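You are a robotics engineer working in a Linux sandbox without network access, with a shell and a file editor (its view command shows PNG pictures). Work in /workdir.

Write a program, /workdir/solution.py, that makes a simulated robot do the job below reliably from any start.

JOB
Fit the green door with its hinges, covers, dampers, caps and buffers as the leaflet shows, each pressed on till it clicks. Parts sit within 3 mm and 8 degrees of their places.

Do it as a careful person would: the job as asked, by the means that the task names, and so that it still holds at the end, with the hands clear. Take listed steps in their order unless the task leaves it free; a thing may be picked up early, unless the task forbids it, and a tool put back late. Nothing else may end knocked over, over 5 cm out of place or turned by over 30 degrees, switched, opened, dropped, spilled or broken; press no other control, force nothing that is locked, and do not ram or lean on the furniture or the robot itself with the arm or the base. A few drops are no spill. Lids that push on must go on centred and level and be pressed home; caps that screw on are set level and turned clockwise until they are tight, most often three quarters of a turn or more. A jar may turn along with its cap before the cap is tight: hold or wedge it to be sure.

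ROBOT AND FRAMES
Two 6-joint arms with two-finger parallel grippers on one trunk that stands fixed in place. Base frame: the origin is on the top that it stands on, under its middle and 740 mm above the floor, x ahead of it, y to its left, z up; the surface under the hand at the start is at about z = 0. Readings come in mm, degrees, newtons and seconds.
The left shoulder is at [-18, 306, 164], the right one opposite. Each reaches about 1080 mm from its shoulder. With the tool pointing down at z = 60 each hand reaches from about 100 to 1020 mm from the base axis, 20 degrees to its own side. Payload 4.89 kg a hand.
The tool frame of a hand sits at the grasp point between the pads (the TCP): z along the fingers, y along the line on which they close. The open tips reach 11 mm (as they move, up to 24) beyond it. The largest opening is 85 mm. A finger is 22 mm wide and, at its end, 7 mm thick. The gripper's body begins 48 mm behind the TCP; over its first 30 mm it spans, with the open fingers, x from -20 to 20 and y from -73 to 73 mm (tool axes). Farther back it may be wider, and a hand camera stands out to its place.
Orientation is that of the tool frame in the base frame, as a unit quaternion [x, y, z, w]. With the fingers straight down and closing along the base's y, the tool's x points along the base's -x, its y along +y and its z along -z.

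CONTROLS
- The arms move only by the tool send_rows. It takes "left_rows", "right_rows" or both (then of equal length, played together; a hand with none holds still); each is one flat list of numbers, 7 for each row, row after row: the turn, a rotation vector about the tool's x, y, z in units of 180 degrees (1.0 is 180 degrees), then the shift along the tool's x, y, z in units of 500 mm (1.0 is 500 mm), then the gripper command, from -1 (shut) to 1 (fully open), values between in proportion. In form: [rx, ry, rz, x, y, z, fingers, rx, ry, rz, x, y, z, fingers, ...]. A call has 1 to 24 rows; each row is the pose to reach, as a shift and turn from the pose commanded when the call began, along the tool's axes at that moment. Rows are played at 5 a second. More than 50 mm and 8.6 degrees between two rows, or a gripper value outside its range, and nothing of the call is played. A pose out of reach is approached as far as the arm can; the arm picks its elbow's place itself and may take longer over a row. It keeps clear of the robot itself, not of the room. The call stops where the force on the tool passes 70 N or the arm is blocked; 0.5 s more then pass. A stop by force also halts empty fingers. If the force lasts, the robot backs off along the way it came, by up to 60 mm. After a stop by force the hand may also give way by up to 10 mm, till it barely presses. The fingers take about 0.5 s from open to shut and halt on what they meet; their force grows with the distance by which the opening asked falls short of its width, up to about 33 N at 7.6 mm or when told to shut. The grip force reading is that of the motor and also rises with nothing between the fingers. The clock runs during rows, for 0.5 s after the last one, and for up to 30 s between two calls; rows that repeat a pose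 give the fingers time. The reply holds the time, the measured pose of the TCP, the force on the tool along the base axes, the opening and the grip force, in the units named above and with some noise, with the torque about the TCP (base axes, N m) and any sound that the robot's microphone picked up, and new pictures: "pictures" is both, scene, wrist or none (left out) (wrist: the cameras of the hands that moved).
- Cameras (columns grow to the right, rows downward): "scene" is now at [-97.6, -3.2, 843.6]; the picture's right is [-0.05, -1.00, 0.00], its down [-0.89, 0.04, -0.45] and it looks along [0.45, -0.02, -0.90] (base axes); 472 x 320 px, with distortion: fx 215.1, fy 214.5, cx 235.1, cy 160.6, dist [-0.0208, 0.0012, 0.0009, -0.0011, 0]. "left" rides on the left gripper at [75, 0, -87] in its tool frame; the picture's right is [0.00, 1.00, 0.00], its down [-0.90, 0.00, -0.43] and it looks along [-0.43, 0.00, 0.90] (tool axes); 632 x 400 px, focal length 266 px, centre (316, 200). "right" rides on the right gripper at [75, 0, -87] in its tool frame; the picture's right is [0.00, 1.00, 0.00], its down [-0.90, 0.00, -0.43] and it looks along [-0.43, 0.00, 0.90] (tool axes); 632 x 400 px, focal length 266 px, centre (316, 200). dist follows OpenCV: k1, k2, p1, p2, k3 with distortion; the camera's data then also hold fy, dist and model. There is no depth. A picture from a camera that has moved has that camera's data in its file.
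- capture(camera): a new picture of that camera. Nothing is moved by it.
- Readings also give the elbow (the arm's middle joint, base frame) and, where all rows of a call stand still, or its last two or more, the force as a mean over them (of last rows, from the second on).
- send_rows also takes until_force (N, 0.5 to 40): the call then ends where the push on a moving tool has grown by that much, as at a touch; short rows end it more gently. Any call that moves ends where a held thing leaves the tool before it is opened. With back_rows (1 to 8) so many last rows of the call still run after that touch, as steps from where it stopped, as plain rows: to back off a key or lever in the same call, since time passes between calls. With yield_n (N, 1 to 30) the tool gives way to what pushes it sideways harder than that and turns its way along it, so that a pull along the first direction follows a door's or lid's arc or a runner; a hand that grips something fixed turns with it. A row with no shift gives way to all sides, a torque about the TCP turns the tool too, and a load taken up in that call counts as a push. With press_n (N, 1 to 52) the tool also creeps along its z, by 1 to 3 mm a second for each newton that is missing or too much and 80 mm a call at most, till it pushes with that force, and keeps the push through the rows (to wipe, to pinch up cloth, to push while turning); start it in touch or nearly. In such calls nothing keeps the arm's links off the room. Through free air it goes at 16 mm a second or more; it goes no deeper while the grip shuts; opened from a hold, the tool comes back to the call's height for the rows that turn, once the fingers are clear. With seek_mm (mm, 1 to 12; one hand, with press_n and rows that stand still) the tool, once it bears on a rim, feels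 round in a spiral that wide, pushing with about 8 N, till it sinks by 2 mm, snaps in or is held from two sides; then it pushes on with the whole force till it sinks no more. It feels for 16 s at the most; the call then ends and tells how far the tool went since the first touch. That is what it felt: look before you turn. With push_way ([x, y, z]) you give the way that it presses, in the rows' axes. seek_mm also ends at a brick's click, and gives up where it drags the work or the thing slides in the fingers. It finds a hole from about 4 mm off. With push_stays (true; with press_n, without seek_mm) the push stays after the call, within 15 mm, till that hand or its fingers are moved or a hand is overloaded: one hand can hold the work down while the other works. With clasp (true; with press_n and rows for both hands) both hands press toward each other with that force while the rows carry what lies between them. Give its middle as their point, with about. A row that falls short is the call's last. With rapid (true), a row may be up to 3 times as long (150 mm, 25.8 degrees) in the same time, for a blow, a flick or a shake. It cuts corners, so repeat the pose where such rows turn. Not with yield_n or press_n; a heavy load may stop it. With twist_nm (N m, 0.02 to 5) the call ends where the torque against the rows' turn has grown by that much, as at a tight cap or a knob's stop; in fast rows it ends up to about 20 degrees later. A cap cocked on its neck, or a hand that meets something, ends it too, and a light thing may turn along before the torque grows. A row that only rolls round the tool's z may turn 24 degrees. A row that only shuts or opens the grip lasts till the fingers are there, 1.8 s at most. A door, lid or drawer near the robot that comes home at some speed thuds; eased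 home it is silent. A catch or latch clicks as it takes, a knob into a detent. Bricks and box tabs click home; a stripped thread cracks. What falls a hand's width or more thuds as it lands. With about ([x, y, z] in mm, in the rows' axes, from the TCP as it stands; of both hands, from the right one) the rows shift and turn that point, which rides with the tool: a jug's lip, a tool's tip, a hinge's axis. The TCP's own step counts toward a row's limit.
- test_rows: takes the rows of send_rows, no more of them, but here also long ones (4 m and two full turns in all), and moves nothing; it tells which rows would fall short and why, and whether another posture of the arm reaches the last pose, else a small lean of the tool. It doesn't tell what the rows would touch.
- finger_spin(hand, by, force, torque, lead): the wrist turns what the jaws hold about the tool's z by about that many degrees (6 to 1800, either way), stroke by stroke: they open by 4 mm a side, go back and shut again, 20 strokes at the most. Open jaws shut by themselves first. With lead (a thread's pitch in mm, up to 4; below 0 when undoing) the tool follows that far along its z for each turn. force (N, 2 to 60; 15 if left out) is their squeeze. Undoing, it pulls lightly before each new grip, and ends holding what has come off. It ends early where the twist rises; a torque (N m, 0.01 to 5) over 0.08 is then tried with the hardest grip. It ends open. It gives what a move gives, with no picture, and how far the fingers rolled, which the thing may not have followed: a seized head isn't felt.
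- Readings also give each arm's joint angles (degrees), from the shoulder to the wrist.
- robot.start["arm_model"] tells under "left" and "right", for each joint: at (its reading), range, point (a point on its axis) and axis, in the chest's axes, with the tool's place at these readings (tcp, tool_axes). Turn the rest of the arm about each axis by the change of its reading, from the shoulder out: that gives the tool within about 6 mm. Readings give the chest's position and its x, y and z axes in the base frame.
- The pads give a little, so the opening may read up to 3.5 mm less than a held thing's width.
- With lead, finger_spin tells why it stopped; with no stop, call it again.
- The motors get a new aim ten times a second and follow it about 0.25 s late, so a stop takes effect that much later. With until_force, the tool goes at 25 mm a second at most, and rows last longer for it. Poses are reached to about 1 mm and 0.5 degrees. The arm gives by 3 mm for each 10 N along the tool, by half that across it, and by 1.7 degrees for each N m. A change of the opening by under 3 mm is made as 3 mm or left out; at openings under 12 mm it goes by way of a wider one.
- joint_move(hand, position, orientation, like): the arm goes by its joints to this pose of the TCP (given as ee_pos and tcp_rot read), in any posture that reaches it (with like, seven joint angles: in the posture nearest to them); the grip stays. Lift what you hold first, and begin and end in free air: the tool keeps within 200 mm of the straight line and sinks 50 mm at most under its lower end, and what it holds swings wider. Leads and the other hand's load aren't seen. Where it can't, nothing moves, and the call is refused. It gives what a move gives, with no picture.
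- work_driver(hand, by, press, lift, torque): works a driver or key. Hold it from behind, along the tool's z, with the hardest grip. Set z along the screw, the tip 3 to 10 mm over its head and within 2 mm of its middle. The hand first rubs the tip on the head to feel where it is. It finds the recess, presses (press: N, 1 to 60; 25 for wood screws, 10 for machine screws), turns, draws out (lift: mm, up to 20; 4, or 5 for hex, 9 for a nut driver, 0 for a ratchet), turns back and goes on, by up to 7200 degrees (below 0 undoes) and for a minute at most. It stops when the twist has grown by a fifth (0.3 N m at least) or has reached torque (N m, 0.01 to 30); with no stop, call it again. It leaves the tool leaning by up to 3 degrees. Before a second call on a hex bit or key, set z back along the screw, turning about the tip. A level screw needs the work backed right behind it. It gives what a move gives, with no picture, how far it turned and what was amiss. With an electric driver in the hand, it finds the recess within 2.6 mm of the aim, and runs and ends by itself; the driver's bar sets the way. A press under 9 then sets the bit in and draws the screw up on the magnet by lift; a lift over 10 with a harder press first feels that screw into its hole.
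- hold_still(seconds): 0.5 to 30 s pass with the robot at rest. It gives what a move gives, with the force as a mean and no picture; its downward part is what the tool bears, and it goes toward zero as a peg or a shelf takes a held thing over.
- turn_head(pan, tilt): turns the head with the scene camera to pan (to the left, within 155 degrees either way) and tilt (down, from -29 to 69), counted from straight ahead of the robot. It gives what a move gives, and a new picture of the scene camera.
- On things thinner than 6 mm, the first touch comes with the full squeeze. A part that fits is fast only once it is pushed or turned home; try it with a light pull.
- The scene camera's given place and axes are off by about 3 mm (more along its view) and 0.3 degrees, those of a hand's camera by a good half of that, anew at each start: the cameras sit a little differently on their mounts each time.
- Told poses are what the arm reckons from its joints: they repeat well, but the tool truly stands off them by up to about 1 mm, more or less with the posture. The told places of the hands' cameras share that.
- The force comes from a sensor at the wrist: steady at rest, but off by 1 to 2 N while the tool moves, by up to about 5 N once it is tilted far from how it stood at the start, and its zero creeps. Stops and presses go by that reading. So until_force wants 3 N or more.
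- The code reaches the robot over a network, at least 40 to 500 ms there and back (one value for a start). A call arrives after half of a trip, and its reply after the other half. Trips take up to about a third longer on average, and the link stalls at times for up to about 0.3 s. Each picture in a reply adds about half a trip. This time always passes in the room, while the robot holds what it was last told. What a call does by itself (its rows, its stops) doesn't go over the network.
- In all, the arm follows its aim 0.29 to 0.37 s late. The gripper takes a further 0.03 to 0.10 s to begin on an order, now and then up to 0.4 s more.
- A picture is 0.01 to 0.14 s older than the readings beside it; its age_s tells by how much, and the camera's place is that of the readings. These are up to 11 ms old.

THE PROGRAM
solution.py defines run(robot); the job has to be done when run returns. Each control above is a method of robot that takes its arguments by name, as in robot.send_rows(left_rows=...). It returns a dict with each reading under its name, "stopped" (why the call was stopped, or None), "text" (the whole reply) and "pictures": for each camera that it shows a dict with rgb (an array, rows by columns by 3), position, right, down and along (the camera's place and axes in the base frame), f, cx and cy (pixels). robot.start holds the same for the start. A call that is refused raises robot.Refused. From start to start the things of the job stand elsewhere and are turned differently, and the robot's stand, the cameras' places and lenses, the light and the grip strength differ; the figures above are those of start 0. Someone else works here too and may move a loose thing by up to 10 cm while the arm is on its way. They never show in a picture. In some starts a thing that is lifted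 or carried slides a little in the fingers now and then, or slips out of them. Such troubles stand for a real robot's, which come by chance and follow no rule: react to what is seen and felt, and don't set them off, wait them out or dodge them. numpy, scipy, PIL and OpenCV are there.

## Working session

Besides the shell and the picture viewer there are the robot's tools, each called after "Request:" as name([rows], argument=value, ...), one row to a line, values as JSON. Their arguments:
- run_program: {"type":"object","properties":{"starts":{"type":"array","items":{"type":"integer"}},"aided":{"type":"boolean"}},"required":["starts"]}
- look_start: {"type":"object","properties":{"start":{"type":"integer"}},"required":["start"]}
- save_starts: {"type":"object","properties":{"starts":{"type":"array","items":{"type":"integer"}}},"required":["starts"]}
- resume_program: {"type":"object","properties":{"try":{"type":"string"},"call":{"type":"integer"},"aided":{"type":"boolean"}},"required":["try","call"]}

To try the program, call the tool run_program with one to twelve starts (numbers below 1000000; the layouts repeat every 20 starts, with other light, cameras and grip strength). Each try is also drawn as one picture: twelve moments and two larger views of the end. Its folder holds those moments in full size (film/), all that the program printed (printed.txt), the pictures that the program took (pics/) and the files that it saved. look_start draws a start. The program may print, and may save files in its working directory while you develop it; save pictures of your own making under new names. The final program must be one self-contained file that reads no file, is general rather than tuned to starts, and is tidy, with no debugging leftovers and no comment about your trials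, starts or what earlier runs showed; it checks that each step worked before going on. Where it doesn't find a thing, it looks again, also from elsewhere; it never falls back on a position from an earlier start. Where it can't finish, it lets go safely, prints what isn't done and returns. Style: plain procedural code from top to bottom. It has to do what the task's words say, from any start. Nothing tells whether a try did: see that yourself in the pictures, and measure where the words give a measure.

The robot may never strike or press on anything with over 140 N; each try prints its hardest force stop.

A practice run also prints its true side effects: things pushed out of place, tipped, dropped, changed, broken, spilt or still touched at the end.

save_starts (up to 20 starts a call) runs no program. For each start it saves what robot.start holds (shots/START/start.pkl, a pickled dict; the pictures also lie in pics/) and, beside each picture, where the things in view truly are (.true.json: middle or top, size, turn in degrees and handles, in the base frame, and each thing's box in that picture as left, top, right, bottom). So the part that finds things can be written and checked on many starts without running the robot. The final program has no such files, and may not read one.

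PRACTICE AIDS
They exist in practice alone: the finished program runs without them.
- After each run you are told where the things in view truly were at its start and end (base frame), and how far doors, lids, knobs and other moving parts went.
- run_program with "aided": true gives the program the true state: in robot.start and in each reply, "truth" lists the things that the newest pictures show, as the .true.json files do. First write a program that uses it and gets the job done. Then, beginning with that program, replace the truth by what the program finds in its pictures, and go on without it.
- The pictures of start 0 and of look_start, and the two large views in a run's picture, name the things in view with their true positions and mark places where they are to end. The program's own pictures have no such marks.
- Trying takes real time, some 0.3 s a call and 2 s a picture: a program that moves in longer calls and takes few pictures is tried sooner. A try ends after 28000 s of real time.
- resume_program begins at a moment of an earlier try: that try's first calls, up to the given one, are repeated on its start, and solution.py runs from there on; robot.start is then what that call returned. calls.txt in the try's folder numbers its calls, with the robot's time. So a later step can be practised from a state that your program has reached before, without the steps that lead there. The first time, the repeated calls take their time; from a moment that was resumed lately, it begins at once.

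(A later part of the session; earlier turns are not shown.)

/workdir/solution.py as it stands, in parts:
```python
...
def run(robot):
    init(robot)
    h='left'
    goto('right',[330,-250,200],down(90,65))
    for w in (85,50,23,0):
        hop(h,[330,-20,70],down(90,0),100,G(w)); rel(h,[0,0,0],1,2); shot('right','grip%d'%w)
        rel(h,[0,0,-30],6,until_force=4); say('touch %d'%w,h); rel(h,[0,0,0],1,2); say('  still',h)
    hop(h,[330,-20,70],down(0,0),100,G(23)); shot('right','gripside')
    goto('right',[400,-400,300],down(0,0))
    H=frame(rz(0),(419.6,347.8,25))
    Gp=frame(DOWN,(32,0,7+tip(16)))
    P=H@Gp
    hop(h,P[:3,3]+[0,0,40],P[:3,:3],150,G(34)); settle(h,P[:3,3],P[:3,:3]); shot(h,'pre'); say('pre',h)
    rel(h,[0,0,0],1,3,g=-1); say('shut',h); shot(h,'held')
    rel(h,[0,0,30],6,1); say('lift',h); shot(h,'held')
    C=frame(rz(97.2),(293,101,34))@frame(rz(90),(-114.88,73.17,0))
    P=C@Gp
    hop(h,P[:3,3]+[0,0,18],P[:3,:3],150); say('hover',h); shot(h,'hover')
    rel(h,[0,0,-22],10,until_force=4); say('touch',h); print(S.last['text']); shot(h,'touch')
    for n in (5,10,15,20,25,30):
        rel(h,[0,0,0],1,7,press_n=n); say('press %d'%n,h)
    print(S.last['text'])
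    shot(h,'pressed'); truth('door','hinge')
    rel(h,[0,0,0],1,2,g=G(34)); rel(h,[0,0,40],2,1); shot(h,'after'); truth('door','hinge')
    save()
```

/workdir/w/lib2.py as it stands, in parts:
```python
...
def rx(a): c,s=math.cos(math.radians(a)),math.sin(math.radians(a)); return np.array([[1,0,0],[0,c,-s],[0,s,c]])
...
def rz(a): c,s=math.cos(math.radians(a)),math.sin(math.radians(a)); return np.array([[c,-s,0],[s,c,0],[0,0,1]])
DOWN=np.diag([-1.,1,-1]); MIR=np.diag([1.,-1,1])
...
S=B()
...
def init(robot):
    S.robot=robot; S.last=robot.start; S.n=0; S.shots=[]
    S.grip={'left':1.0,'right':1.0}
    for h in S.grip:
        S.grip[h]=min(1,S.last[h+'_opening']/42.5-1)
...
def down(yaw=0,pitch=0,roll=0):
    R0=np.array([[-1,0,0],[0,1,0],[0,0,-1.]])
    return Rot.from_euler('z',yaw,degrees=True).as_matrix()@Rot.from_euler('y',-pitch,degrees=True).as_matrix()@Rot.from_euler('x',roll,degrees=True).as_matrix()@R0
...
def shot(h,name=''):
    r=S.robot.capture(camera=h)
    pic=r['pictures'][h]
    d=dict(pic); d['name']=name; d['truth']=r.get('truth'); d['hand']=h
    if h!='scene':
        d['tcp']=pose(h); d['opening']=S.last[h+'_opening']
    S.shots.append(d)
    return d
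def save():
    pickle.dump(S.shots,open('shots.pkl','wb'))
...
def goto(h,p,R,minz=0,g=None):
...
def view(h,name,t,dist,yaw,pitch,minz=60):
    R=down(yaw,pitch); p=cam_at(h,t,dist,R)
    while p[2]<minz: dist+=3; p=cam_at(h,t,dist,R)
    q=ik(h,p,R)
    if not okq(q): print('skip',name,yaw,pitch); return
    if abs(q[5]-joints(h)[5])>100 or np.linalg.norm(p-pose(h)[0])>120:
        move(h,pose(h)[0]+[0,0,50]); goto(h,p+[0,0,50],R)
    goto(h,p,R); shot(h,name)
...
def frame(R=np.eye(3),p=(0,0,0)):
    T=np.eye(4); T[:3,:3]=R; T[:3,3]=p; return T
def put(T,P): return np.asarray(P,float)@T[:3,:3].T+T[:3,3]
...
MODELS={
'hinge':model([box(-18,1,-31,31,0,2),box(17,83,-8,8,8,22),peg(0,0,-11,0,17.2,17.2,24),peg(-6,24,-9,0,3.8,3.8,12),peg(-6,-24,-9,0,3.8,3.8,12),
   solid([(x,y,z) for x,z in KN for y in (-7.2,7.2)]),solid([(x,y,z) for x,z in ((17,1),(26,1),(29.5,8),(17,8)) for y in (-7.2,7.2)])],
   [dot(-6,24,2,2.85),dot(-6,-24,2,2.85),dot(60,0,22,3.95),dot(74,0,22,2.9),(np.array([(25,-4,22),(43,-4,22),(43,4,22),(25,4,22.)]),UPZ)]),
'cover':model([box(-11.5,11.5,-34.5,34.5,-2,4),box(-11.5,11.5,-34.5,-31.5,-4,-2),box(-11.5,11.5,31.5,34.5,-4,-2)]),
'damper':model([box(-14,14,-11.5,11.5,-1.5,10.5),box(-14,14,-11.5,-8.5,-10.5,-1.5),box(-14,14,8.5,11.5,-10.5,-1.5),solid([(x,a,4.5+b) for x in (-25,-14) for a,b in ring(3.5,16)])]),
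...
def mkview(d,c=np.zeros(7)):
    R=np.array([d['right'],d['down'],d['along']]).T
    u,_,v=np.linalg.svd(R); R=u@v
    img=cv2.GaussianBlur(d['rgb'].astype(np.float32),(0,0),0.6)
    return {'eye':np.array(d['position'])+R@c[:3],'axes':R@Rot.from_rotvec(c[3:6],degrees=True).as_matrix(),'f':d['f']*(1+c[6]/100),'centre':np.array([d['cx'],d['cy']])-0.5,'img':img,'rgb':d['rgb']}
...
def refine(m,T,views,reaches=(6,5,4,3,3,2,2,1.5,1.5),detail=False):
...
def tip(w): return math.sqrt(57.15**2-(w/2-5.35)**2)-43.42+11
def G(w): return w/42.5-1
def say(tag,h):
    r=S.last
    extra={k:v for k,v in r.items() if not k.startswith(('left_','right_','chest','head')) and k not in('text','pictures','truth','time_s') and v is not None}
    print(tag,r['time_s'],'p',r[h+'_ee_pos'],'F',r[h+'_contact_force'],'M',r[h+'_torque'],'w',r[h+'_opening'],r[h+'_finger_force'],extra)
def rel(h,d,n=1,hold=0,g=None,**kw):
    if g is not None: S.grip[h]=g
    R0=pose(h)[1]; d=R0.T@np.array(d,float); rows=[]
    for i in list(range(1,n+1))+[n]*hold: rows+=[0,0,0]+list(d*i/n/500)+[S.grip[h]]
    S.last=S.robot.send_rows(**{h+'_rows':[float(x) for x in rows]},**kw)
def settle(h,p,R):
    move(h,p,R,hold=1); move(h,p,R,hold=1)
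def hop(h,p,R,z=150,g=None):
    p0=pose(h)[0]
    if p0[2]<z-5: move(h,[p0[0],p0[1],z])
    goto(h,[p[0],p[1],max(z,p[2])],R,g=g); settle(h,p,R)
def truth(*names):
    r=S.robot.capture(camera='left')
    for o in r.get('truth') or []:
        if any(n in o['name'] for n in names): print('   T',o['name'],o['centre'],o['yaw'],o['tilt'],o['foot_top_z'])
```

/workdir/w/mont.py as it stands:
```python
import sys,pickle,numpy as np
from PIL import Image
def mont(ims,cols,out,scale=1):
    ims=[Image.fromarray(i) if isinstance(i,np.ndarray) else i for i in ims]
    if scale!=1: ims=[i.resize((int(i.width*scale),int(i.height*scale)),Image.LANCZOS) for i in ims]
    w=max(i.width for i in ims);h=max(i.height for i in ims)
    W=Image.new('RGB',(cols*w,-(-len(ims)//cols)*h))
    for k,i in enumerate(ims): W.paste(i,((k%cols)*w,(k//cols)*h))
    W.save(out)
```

View /workdir/w/a.png

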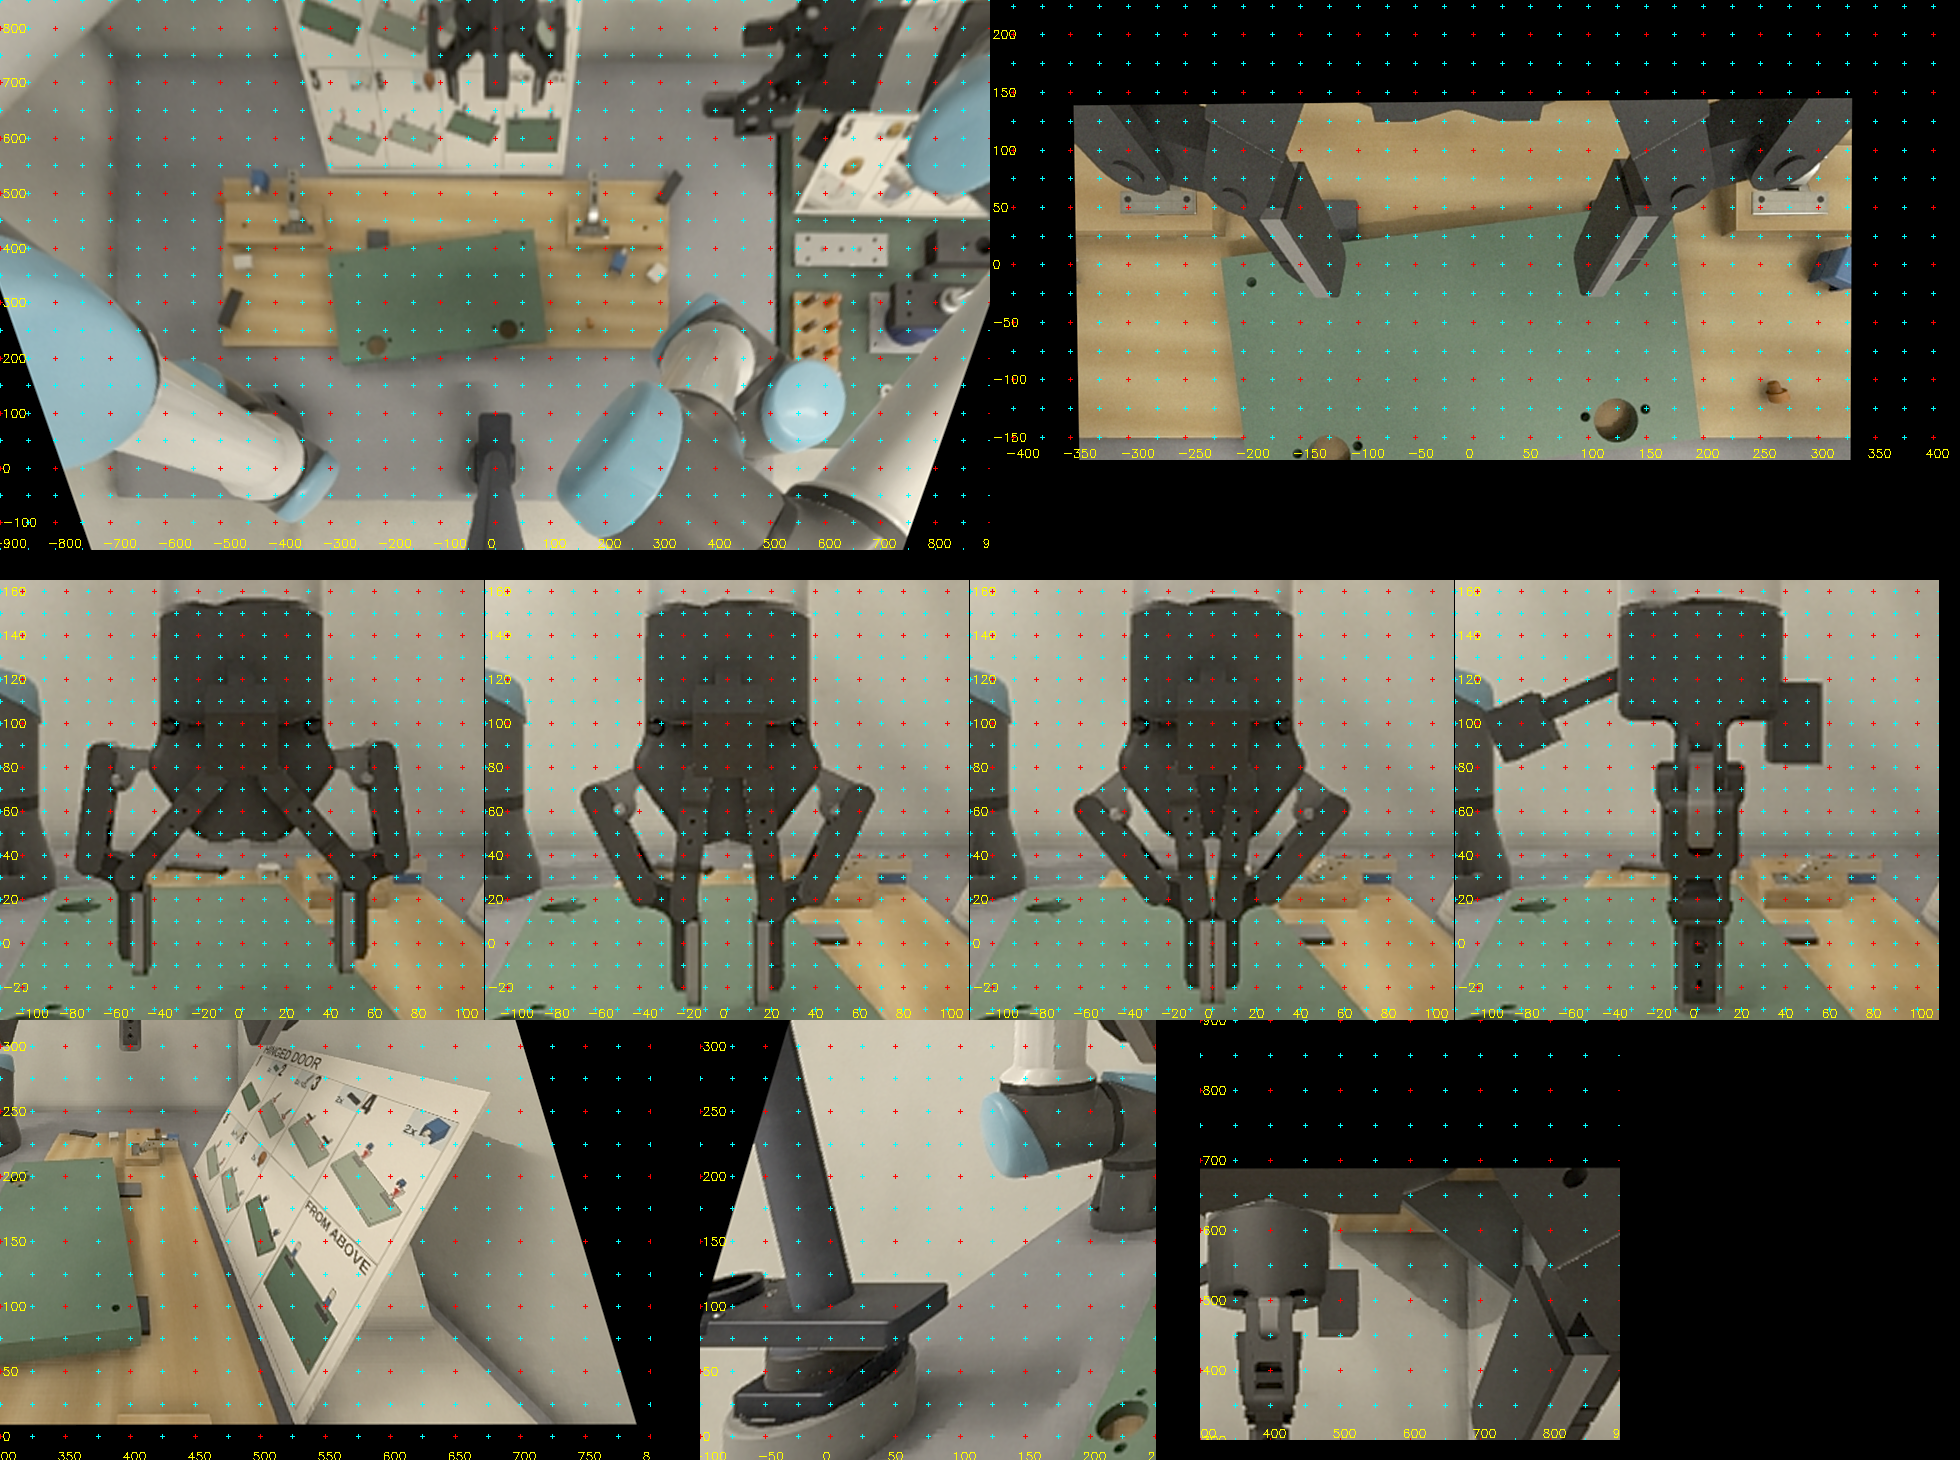

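```bash
cd /workdir
grep -n "" runs/006_start5/calls.txt | sed -n 52,60p; sed -i "s/'text','pictures','truth','time_s')/'text','pictures','truth','time_s') and 'joints allow' not in k and not k.startswith('stopped in')/; s/extra={k:v for/extra={k:str(v)[:110] for/" w/lib2.py
cat w/lib2.py > solution.py; cat >> solution.py <<'E'
def find(h,name,T,yaws,mz=75):
    t=put(T,MODELS[name]['at'].mean(0)); Ts=[]
    for y in yaws:
        view(h,name,t,150,y,0,mz); 
    V=[mkview(d) for d in S.shots[-len(yaws):]]
    T,sc=refine(MODELS[name],T,V); print('found',name,np.round(T[:3,3],1),np.round(Rot.from_matrix(T[:3,:3]).as_euler('ZYX',degrees=True),1),round(sc,2))
    return T
def pick(h,T,Gp,w):
    P=T@Gp
    hop(h,P[:3,3]+[0,0,30],P[:3,:3],130,G(w+14)); settle(h,P[:3,3],P[:3,:3]); say('pre',h)
    rel(h,[0,0,0],1,3,g=-1); say('shut',h)
    rel(h,[0,0,40],6,1); shot(h,'held')
def place(h,T,Gp,w,up=14):
    P=T@Gp
    hop(h,P[:3,3]+[0,0,up],P[:3,:3],130); shot(h,'hover'); print('home z',P[2,3])
    rel(h,[0,0,-up-3],10,until_force=4); say('touch',h); shot(h,'touch')
    for n in (5,9,13,17,21,25):
        rel(h,[0,0,0],1,7,press_n=n); say('press %d'%n,h)
        if 'click' in S.last['text']: break
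    rel(h,[0,0,0],1,2,g=G(w+10)); rel(h,[0,0,40],2,1); shot(h,'after'); truth('door','hinge','cover','cap')
def run(robot):
    init(robot)
    h='left'
    rel(h,[0,0,0],1,2,g=G(34)); rel(h,[0,0,80],3,1)
    hop(h,[345,150,65],down(0,0),150,-1); rel(h,[0,0,-12],4,until_force=4); rel(h,[0,0,0],1,10,press_n=30,push_stays=True); say('hold',h)
    h='right'
    C=frame(rz(97.2),(293,101,34))@frame(rz(90),(-114.88,73.17,0))
    goto(h,[300,-150,200],down(0,0))
    P=C@frame(rz(90)@DOWN,(-9,0,2+24+8))
    hop(h,P[:3,3],P[:3,:3],150,-1); rel(h,[0,0,-12],4,until_force=4); say('touch',h)
    for n in (5,10,15,20,25,30,35,40):
        rel(h,[0,0,0],1,7,press_n=n); say('press %d'%n,h)
        if 'click' in S.last['text']: print(S.last['text']); break
    rel(h,[0,0,60],3,1,g=1); truth('door','hinge'); say('left','left')
    C=find(h,'hinge',C,(7,97,187),110)
    C=frame(rz(math.degrees(math.atan2(C[1,0],C[0,0]))),(C[0,3],C[1,3],34))
    T=find(h,'damper',frame(rz(156),(359,-215.8,19.5)),(-25,65,155)); T=frame(rz(math.degrees(math.atan2(T[1,0],T[0,0]))),(T[0,3],T[1,3],19.5))
    Gp=frame(DOWN,(0,0,-4+24))
    pick(h,T,Gp,23); place(h,C@frame(p=(34,0,23.5)),Gp,23)
    T=find(h,'cap',frame(rz(138),(344,-285,15)),(-42,48,138)); T=frame(rz(math.degrees(math.atan2(T[1,0],T[0,0]))),(T[0,3],T[1,3],15))
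    Gp=frame(DOWN,(0,0,-4+24))
    pick(h,T,Gp,22); place(h,C@frame(p=(67,0,19)),Gp,22)
    T=find(h,'cover',frame(rz(238)@rx(-15),(501,-310,11)),(-32,58,148))
    Gp=frame(rz(-90)@DOWN,(0,0,-1.5+24))
    pick(h,T,Gp,23); place(h,C@frame(p=(-8.5,0,4)),Gp,23)
    save()
E
```

```text
52:52 89.4 s send_rows
53:53 91.0 s send_rows
54:54 92.3 s send_rows
55:55 92.7 s capture
56:56 95.8 s send_rows
57:57 96.1 s capture
58:58 98.9 s send_rows
59:59 101.5 s send_rows
60:60 104.0 s send_rows
```

Request:
resume_program(try="006_start5", call=58, aided=true)

```text
start 5: the program ran to its end; ended at 361 s after 135 calls; force stops 0; side effects: green door is still touched; picture: runs/007_start5/film.png
truly, at the start (base frame, mm): green cupboard door middle [293.0, 101.0, 25.0], turned 97.0 degrees; cup hinge middle [453.0, 348.0, 32.0], turned -90.0 degrees; cup hinge middle [453.0, -168.0, 32.0], turned -90.0 degrees; cup cover middle [280.0, 472.0, 13.0], turned 159.0 degrees; cup cover middle [501.0, -310.0, 11.0], turned 148.0 degrees; hinge damper middle [496.0, 418.0, 20.0], turned -99.0 degrees; hinge damper middle [364.0, -218.0, 20.0], turned 66.0 degrees; arm cap middle [359.0, 447.0, 15.0], turned -175.0 degrees; arm cap middle [344.0, -285.0, 15.0], turned -132.0 degrees; door buffer middle [471.0, 491.0, 16.0], turned -10.0 degrees; door buffer middle [257.0, -167.0, 16.0], turned 130.0 degrees; cracked rubber mount middle [292.0, -555.0, 28.0], turned -90.0 degrees; cracked rubber mount middle [247.0, -555.0, 28.0], turned -90.0 degrees; new rubber mount middle [292.0, -595.0, 28.0], turned -90.0 degrees; new rubber mount middle [247.0, -595.0, 28.0], turned -90.0 degrees; cracked rubber mount middle [202.0, -555.0, 28.0], turned -90.0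 degrees
truly, at the end (base frame, mm): green cupboard door middle [291.0, 102.0, 24.0], turned 95.0 degrees; cup hinge middle [197.0, -22.0, 41.0], turned 95.0 degrees; cup hinge middle [455.0, -168.0, 32.0], turned -90.0 degrees; cup cover middle [282.0, 472.0, 13.0], turned 158.0 degrees; cup cover middle [241.0, -16.0, 39.0], turned 101.0 degrees; hinge damper middle [498.0, 418.0, 20.0], turned -100.0 degrees; hinge damper middle [169.0, -29.0, 12.0], turned 8.0 degrees; arm cap middle [361.0, 447.0, 15.0], turned -175.0 degrees; arm cap middle [96.0, -30.0, 6.0], turned -61.0 degrees; hinge parts board middle [367.0, 90.0, 13.0], turned -90.0 degrees; leaflet middle [625.0, 90.0, 133.0], turned -90.0 degrees
-31.3, 80.9] F [0.3, -0.1, 13.1] M [0.17, -0.06, 0.0] w 22.4 41.4 {}
press 17 285.5 p [165.0, -30.9, 80.9] F [-2.1, -3.2, 16.7] M [0.14, -0.03, 0.02] w 22.4 40.5 {}
press 21 288.1 p [164.8, -30.8, 80.6] F [-1.1, -1.8, 21.0] M [0.23, -0.02, 0.02] w 22.4 41.3 {}
press 25 290.7 p [165.0, -30.6, 80.1] F [-4.4, -3.3, 24.0] M [0.25, -0.04, 0.05] w 22.4 41.5 {}
   T green cupboard door [291.0, 102.0, 24.0] 95.0 0 [15.0, 34.0]
   T cup hinge [197.0, -22.0, 41.0] 95.0 0 [23.0, 59.0]
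   T cup hinge [455.0, -168.0, 32.0] -90.0 0 [13.0, 50.0]
   T cup cover [502.0, -312.0, 11.0] 147.0 14 [0.0, 22.0]
   T hinge damper [498.0, 418.0, 20.0] -100.0 0 [9.0, 30.0]
   T hinge damper [169.0, -29.0, 12.0] 8.0 90 [0.0, 23.0]
   T arm cap [361.0, 447.0, 15.0] -175.0 0 [9.0, 21.0]
   T arm cap [96.0, -30.0, 6.0] -61.0 180 [0.0, 12.0]
   T door buffer [258.0, -167.0, 16.0] 130.0 93 [8.0, 24.0]
   T hinge parts board [367.0, 90.0, 13.0] -90.0 0 [0.0, 25.0]
found cover [ 501.9 -311.1    7.6] [-124.6    3.5   -6.6] 0.6
pre 324.9 p [504.0, -313.5, 30.3] F [-0.7, 0.7, 5.3] M [0.12, -0.02, 0.03] w 37.6 1.3 {}
shut 326.9 p [505.3, -313.1, 32.4] F [1.6, 2.6, 8.2] M [0.17, -0.16, -0.01] w 23.6 40.6 {}
home z 60.5
touch 339.9 p [239.4, -17.0, 69.3] F [0.5, -0.4, 0.4] M [0.06, -0.02, 0.01] w 23.2 40.9 {'stopped': 'stopped in row 6 (right hand): the force on the tool changed by as much as was asked; the commanded pose now l'}
press 5 343.0 p [240.0, -16.7, 68.6] F [1.5, -0.5, 5.4] M [0.03, 0.04, 0.01] w 23.2 40.6 {}
press 9 345.6 p [240.1, -16.7, 68.4] F [1.9, -1.5, 7.6] M [0.05, 0.09, 0.03] w 23.2 40.3 {}
press 13 348.2 p [240.2, -16.8, 68.3] F [0.8, -0.1, 12.5] M [0.13, 0.21, -0.01] w 23.2 40.6 {}
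press 17 350.8 p [240.4, -16.7, 68.1] F [0.1, -0.2, 15.5] M [0.07, 0.29, 0.02] w 23.2 40.6 {}
press 21 353.4 p [240.5, -16.7, 67.7] F [-0.5, -1.4, 20.3] M [0.06, 0.4, 0.03] w 22.8 40.8 {}
press 25 356.0 p [240.6, -16.7, 67.6] F [1.7, -2.0, 26.0] M [0.03, 0.5, 0.05] w 22.8 40.6 {}
   T green cupboard door [291.0, 102.0, 24.0] 95.0 0 [15.0, 34.0]
   T cup hinge [197.0, -22.0, 41.0] 95.0 0 [23.0, 59.0]
   T cup hinge [455.0, -168.0, 32.0] -90.0 0 [13.0, 50.0]
   T cup cover [241.0, -16.0, 39.0] 101.0 2 [34.0, 44.0]
   T hinge damper [498.0, 418.0, 20.0] -100.0 0 [9.0, 30.0]
   T hinge damper [169.0, -29.0, 12.0] 8.0 90 [0.0, 23.0]
   T arm cap [361.0, 447.0, 15.0] -175.0 0 [9.0, 21.0]
   T arm cap [96.0, -30.0, 6.0] -61.0 180 [0.0, 12.0]
   T hinge parts board [367.0, 90.0, 13.0] -90.0 0 [0.0, 25.0]
```

```bash
cd /workdir; grep -v "^left_\|^right_\|^chest\|^head\|joints allow" runs/007_start5/printed.txt | grep -v "T cup cover\|T hinge parts\|T door buf\|T cup hinge .45"| cut -c1-170| head -64; cd w; python3 -c "
from mont import *
s=pickle.load(open('../runs/007_start5/shots.pkl','rb'))
mont([d['rgb'][::-1,::-1][20:320,166:466].copy() for d in s],6,'a.png',1)"
```

```text
hold 119.3 p [345.2, 149.9, 57.6] F [-6.9, 3.6, 31.2] M [0.13, 0.32, -0.01] w 0.0 31.3 {}
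touch 130.6 p [244.1, -21.2, 60.9] F [0.1, 0.2, 1.1] M [0.04, 0.0, 0.01] w 0.0 30.8 {'stopped': 'stopped in row 4 (right hand): the force on the tool changed by as much a
press 5 133.2 p [244.3, -21.1, 60.7] F [-0.4, -1.1, 5.6] M [0.05, 0.04, 0.01] w 0.0 31.1 {}
press 10 135.8 p [244.3, -20.9, 60.6] F [-1.7, -2.0, 8.9] M [0.02, 0.0, 0.0] w 0.0 31.3 {}
press 15 138.3 p [244.4, -20.9, 60.4] F [-2.6, -3.4, 14.6] M [0.0, 0.04, 0.0] w 0.0 30.8 {}
press 20 140.9 p [244.0, -21.2, 59.6] F [-3.8, -5.1, 20.3] M [-0.05, 0.09, 0.01] w 0.0 30.5 {'heard': 'snap'}
press 25 143.5 p [244.1, -21.2, 59.6] F [-4.2, -5.3, 23.1] M [-0.04, 0.05, 0.03] w 0.0 31.1 {}
press 30 146.1 p [244.1, -21.2, 59.5] F [-4.8, -6.4, 28.6] M [-0.05, 0.13, 0.02] w 0.0 31.1 {}
press 35 148.7 p [244.2, -21.2, 59.5] F [-5.7, -7.4, 33.9] M [-0.1, 0.14, 0.01] w 0.0 30.7 {}
press 40 151.3 p [244.2, -21.2, 59.4] F [-6.8, -8.6, 39.5] M [-0.12, 0.15, 0.01] w 0.0 30.8 {}
   T green cupboard door [290.0, 102.0, 24.0] 95.0 0 [15.0, 34.0]
   T cup hinge [196.0, -22.0, 41.0] 95.0 0 [23.0, 59.0]
   T hinge damper [496.0, 418.0, 20.0] -100.0 0 [9.0, 30.0]
   T hinge damper [365.0, -218.0, 20.0] 66.0 0 [9.0, 30.0]
left 153.1 p [344.2, 148.9, 57.6] F [-9.5, 0.2, 32.3] M [0.1, 0.35, -0.02] w 0.0 30.9 {}
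found hinge [230.6 -19.   34.8] [-168.9    0.2    6. ] 0.23
found damper [ 359.9 -215.4   16.5] [1.545e+02 1.200e+00 1.000e-01] 0.58
pre 195.2 p [359.9, -215.5, 39.1] F [0.1, -0.2, -0.1] M [0.02, 0.02, 0.02] w 36.8 0.0 {}
shut 197.2 p [360.0, -215.5, 39.3] F [-0.4, -0.2, 0.1] M [0.01, -0.04, 0.02] w 23.2 40.6 {}
home z 77.5
touch 209.3 p [196.9, -25.1, 85.7] F [0.1, -0.4, 0.8] M [0.07, -0.01, 0.01] w 23.2 40.9 {'stopped': 'stopped in row 5 (right hand): the force on the tool changed by as mu
press 5 212.4 p [197.0, -25.0, 85.6] F [-0.2, -1.6, 5.5] M [0.06, 0.11, 0.02] w 23.2 41.4 {}
press 9 215.0 p [197.2, -24.7, 85.6] F [-0.9, -2.0, 8.7] M [0.05, 0.1, 0.01] w 23.2 40.4 {}
press 13 217.6 p [197.5, -24.5, 85.6] F [0.4, -0.6, 12.8] M [0.14, 0.13, 0.0] w 23.2 40.7 {}
press 17 220.2 p [197.7, -24.4, 85.5] F [0.0, -1.0, 15.3] M [0.15, 0.15, 0.0] w 23.2 40.7 {}
press 21 222.8 p [197.8, -24.2, 85.5] F [-0.8, -2.4, 21.0] M [0.17, 0.19, 0.02] w 23.2 41.0 {}
press 25 225.3 p [197.9, -24.0, 85.3] F [-0.8, -2.9, 23.7] M [0.19, 0.22, 0.03] w 22.8 41.1 {}
   T green cupboard door [291.0, 102.0, 24.0] 95.0 0 [15.0, 34.0]
   T cup hinge [196.0, -22.0, 41.0] 95.0 0 [23.0, 59.0]
   T hinge damper [497.0, 418.0, 20.0] -100.0 0 [9.0, 30.0]
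   T hinge damper [204.0, -27.0, 61.0] 98.0 29 [46.0, 76.0]
   T arm cap [361.0, 447.0, 15.0] -175.0 0 [9.0, 21.0]
   T arm cap [345.0, -285.0, 15.0] -132.0 0 [9.0, 21.0]
found cap [ 345.5 -284.3   12.5] [136.7   2.2  -0.7] 0.7
pre 259.5 p [345.7, -284.2, 35.3] F [0.0, -0.3, 0.0] M [0.04, 0.0, 0.0] w 36.0 0.1 {}
shut 261.9 p [345.7, -284.2, 35.3] F [0.5, 0.0, 0.1] M [0.01, 0.07, 0.0] w 22.4 41.1 {}
home z 73.0
touch 274.6 p [164.6, -31.8, 81.2] F [0.1, -0.4, 0.7] M [0.04, 0.0, 0.0] w 22.4 40.6 {'stopped': 'stopped in row 6 (right hand): the force on the tool changed by as much 
press 5 277.7 p [164.7, -31.5, 81.0] F [-0.8, -1.1, 5.7] M [0.09, -0.09, 0.01] w 22.4 40.7 {}
press 9 280.3 p [164.9, -31.3, 81.0] F [-0.4, -1.2, 8.2] M [0.14, -0.08, 0.01] w 22.4 40.4 {}
press 13 282.9 p [164.9, -31.3, 80.9] F [0.3, -0.1, 13.1] M [0.17, -0.06, 0.0] w 22.4 41.4 {}
press 17 285.5 p [165.0, -30.9, 80.9] F [-2.1, -3.2, 16.7] M [0.14, -0.03, 0.02] w 22.4 40.5 {}
press 21 288.1 p [164.8, -30.8, 80.6] F [-1.1, -1.8, 21.0] M [0.23, -0.02, 0.02] w 22.4 41.3 {}
press 25 290.7 p [165.0, -30.6, 80.1] F [-4.4, -3.3, 24.0] M [0.25, -0.04, 0.05] w 22.4 41.5 {}
   T green cupboard door [291.0, 102.0, 24.0] 95.0 0 [15.0, 34.0]
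   T cup hinge [197.0, -22.0, 41.0] 95.0 0 [23.0, 59.0]
   T hinge damper [498.0, 418.0, 20.0] -100.0 0 [9.0, 30.0]
   T hinge damper [169.0, -29.0, 12.0] 8.0 90 [0.0, 23.0]
   T arm cap [361.0, 447.0, 15.0] -175.0 0 [9.0, 21.0]
   T arm cap [96.0, -30.0, 6.0] -61.0 180 [0.0, 12.0]
found cover [ 501.9 -311.1    7.6] [-124.6    3.5   -6.6] 0.6
pre 324.9 p [504.0, -313.5, 30.3] F [-0.7, 0.7, 5.3] M [0.12, -0.02, 0.03] w 37.6 1.3 {}
shut 326.9 p [505.3, -313.1, 32.4] F [1.6, 2.6, 8.2] M [0.17, -0.16, -0.01] w 23.6 40.6 {}
home z 60.5
touch 339.9 p [239.4, -17.0, 69.3] F [0.5, -0.4, 0.4] M [0.06, -0.02, 0.01] w 23.2 40.9 {'stopped': 'stopped in row 6 (right hand): the force on the tool changed by as mu
press 5 343.0 p [240.0, -16.7, 68.6] F [1.5, -0.5, 5.4] M [0.03, 0.04, 0.01] w 23.2 40.6 {}
press 9 345.6 p [240.1, -16.7, 68.4] F [1.9, -1.5, 7.6] M [0.05, 0.09, 0.03] w 23.2 40.3 {}
press 13 348.2 p [240.2, -16.8, 68.3] F [0.8, -0.1, 12.5] M [0.13, 0.21, -0.01] w 23.2 40.6 {}
press 17 350.8 p [240.4, -16.7, 68.1] F [0.1, -0.2, 15.5] M [0.07, 0.29, 0.02] w 23.2 40.6 {}
press 21 353.4 p [240.5, -16.7, 67.7] F [-0.5, -1.4, 20.3] M [0.06, 0.4, 0.03] w 22.8 40.8 {}
press 25 356.0 p [240.6, -16.7, 67.6] F [1.7, -2.0, 26.0] M [0.03, 0.5, 0.05] w 22.8 40.6 {}
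   T green cupboard door [291.0, 102.0, 24.0] 95.0 0 [15.0, 34.0]
   T cup hinge [197.0, -22.0, 41.0] 95.0 0 [23.0, 59.0]
   T hinge damper [498.0, 418.0, 20.0] -100.0 0 [9.0, 30.0]
```

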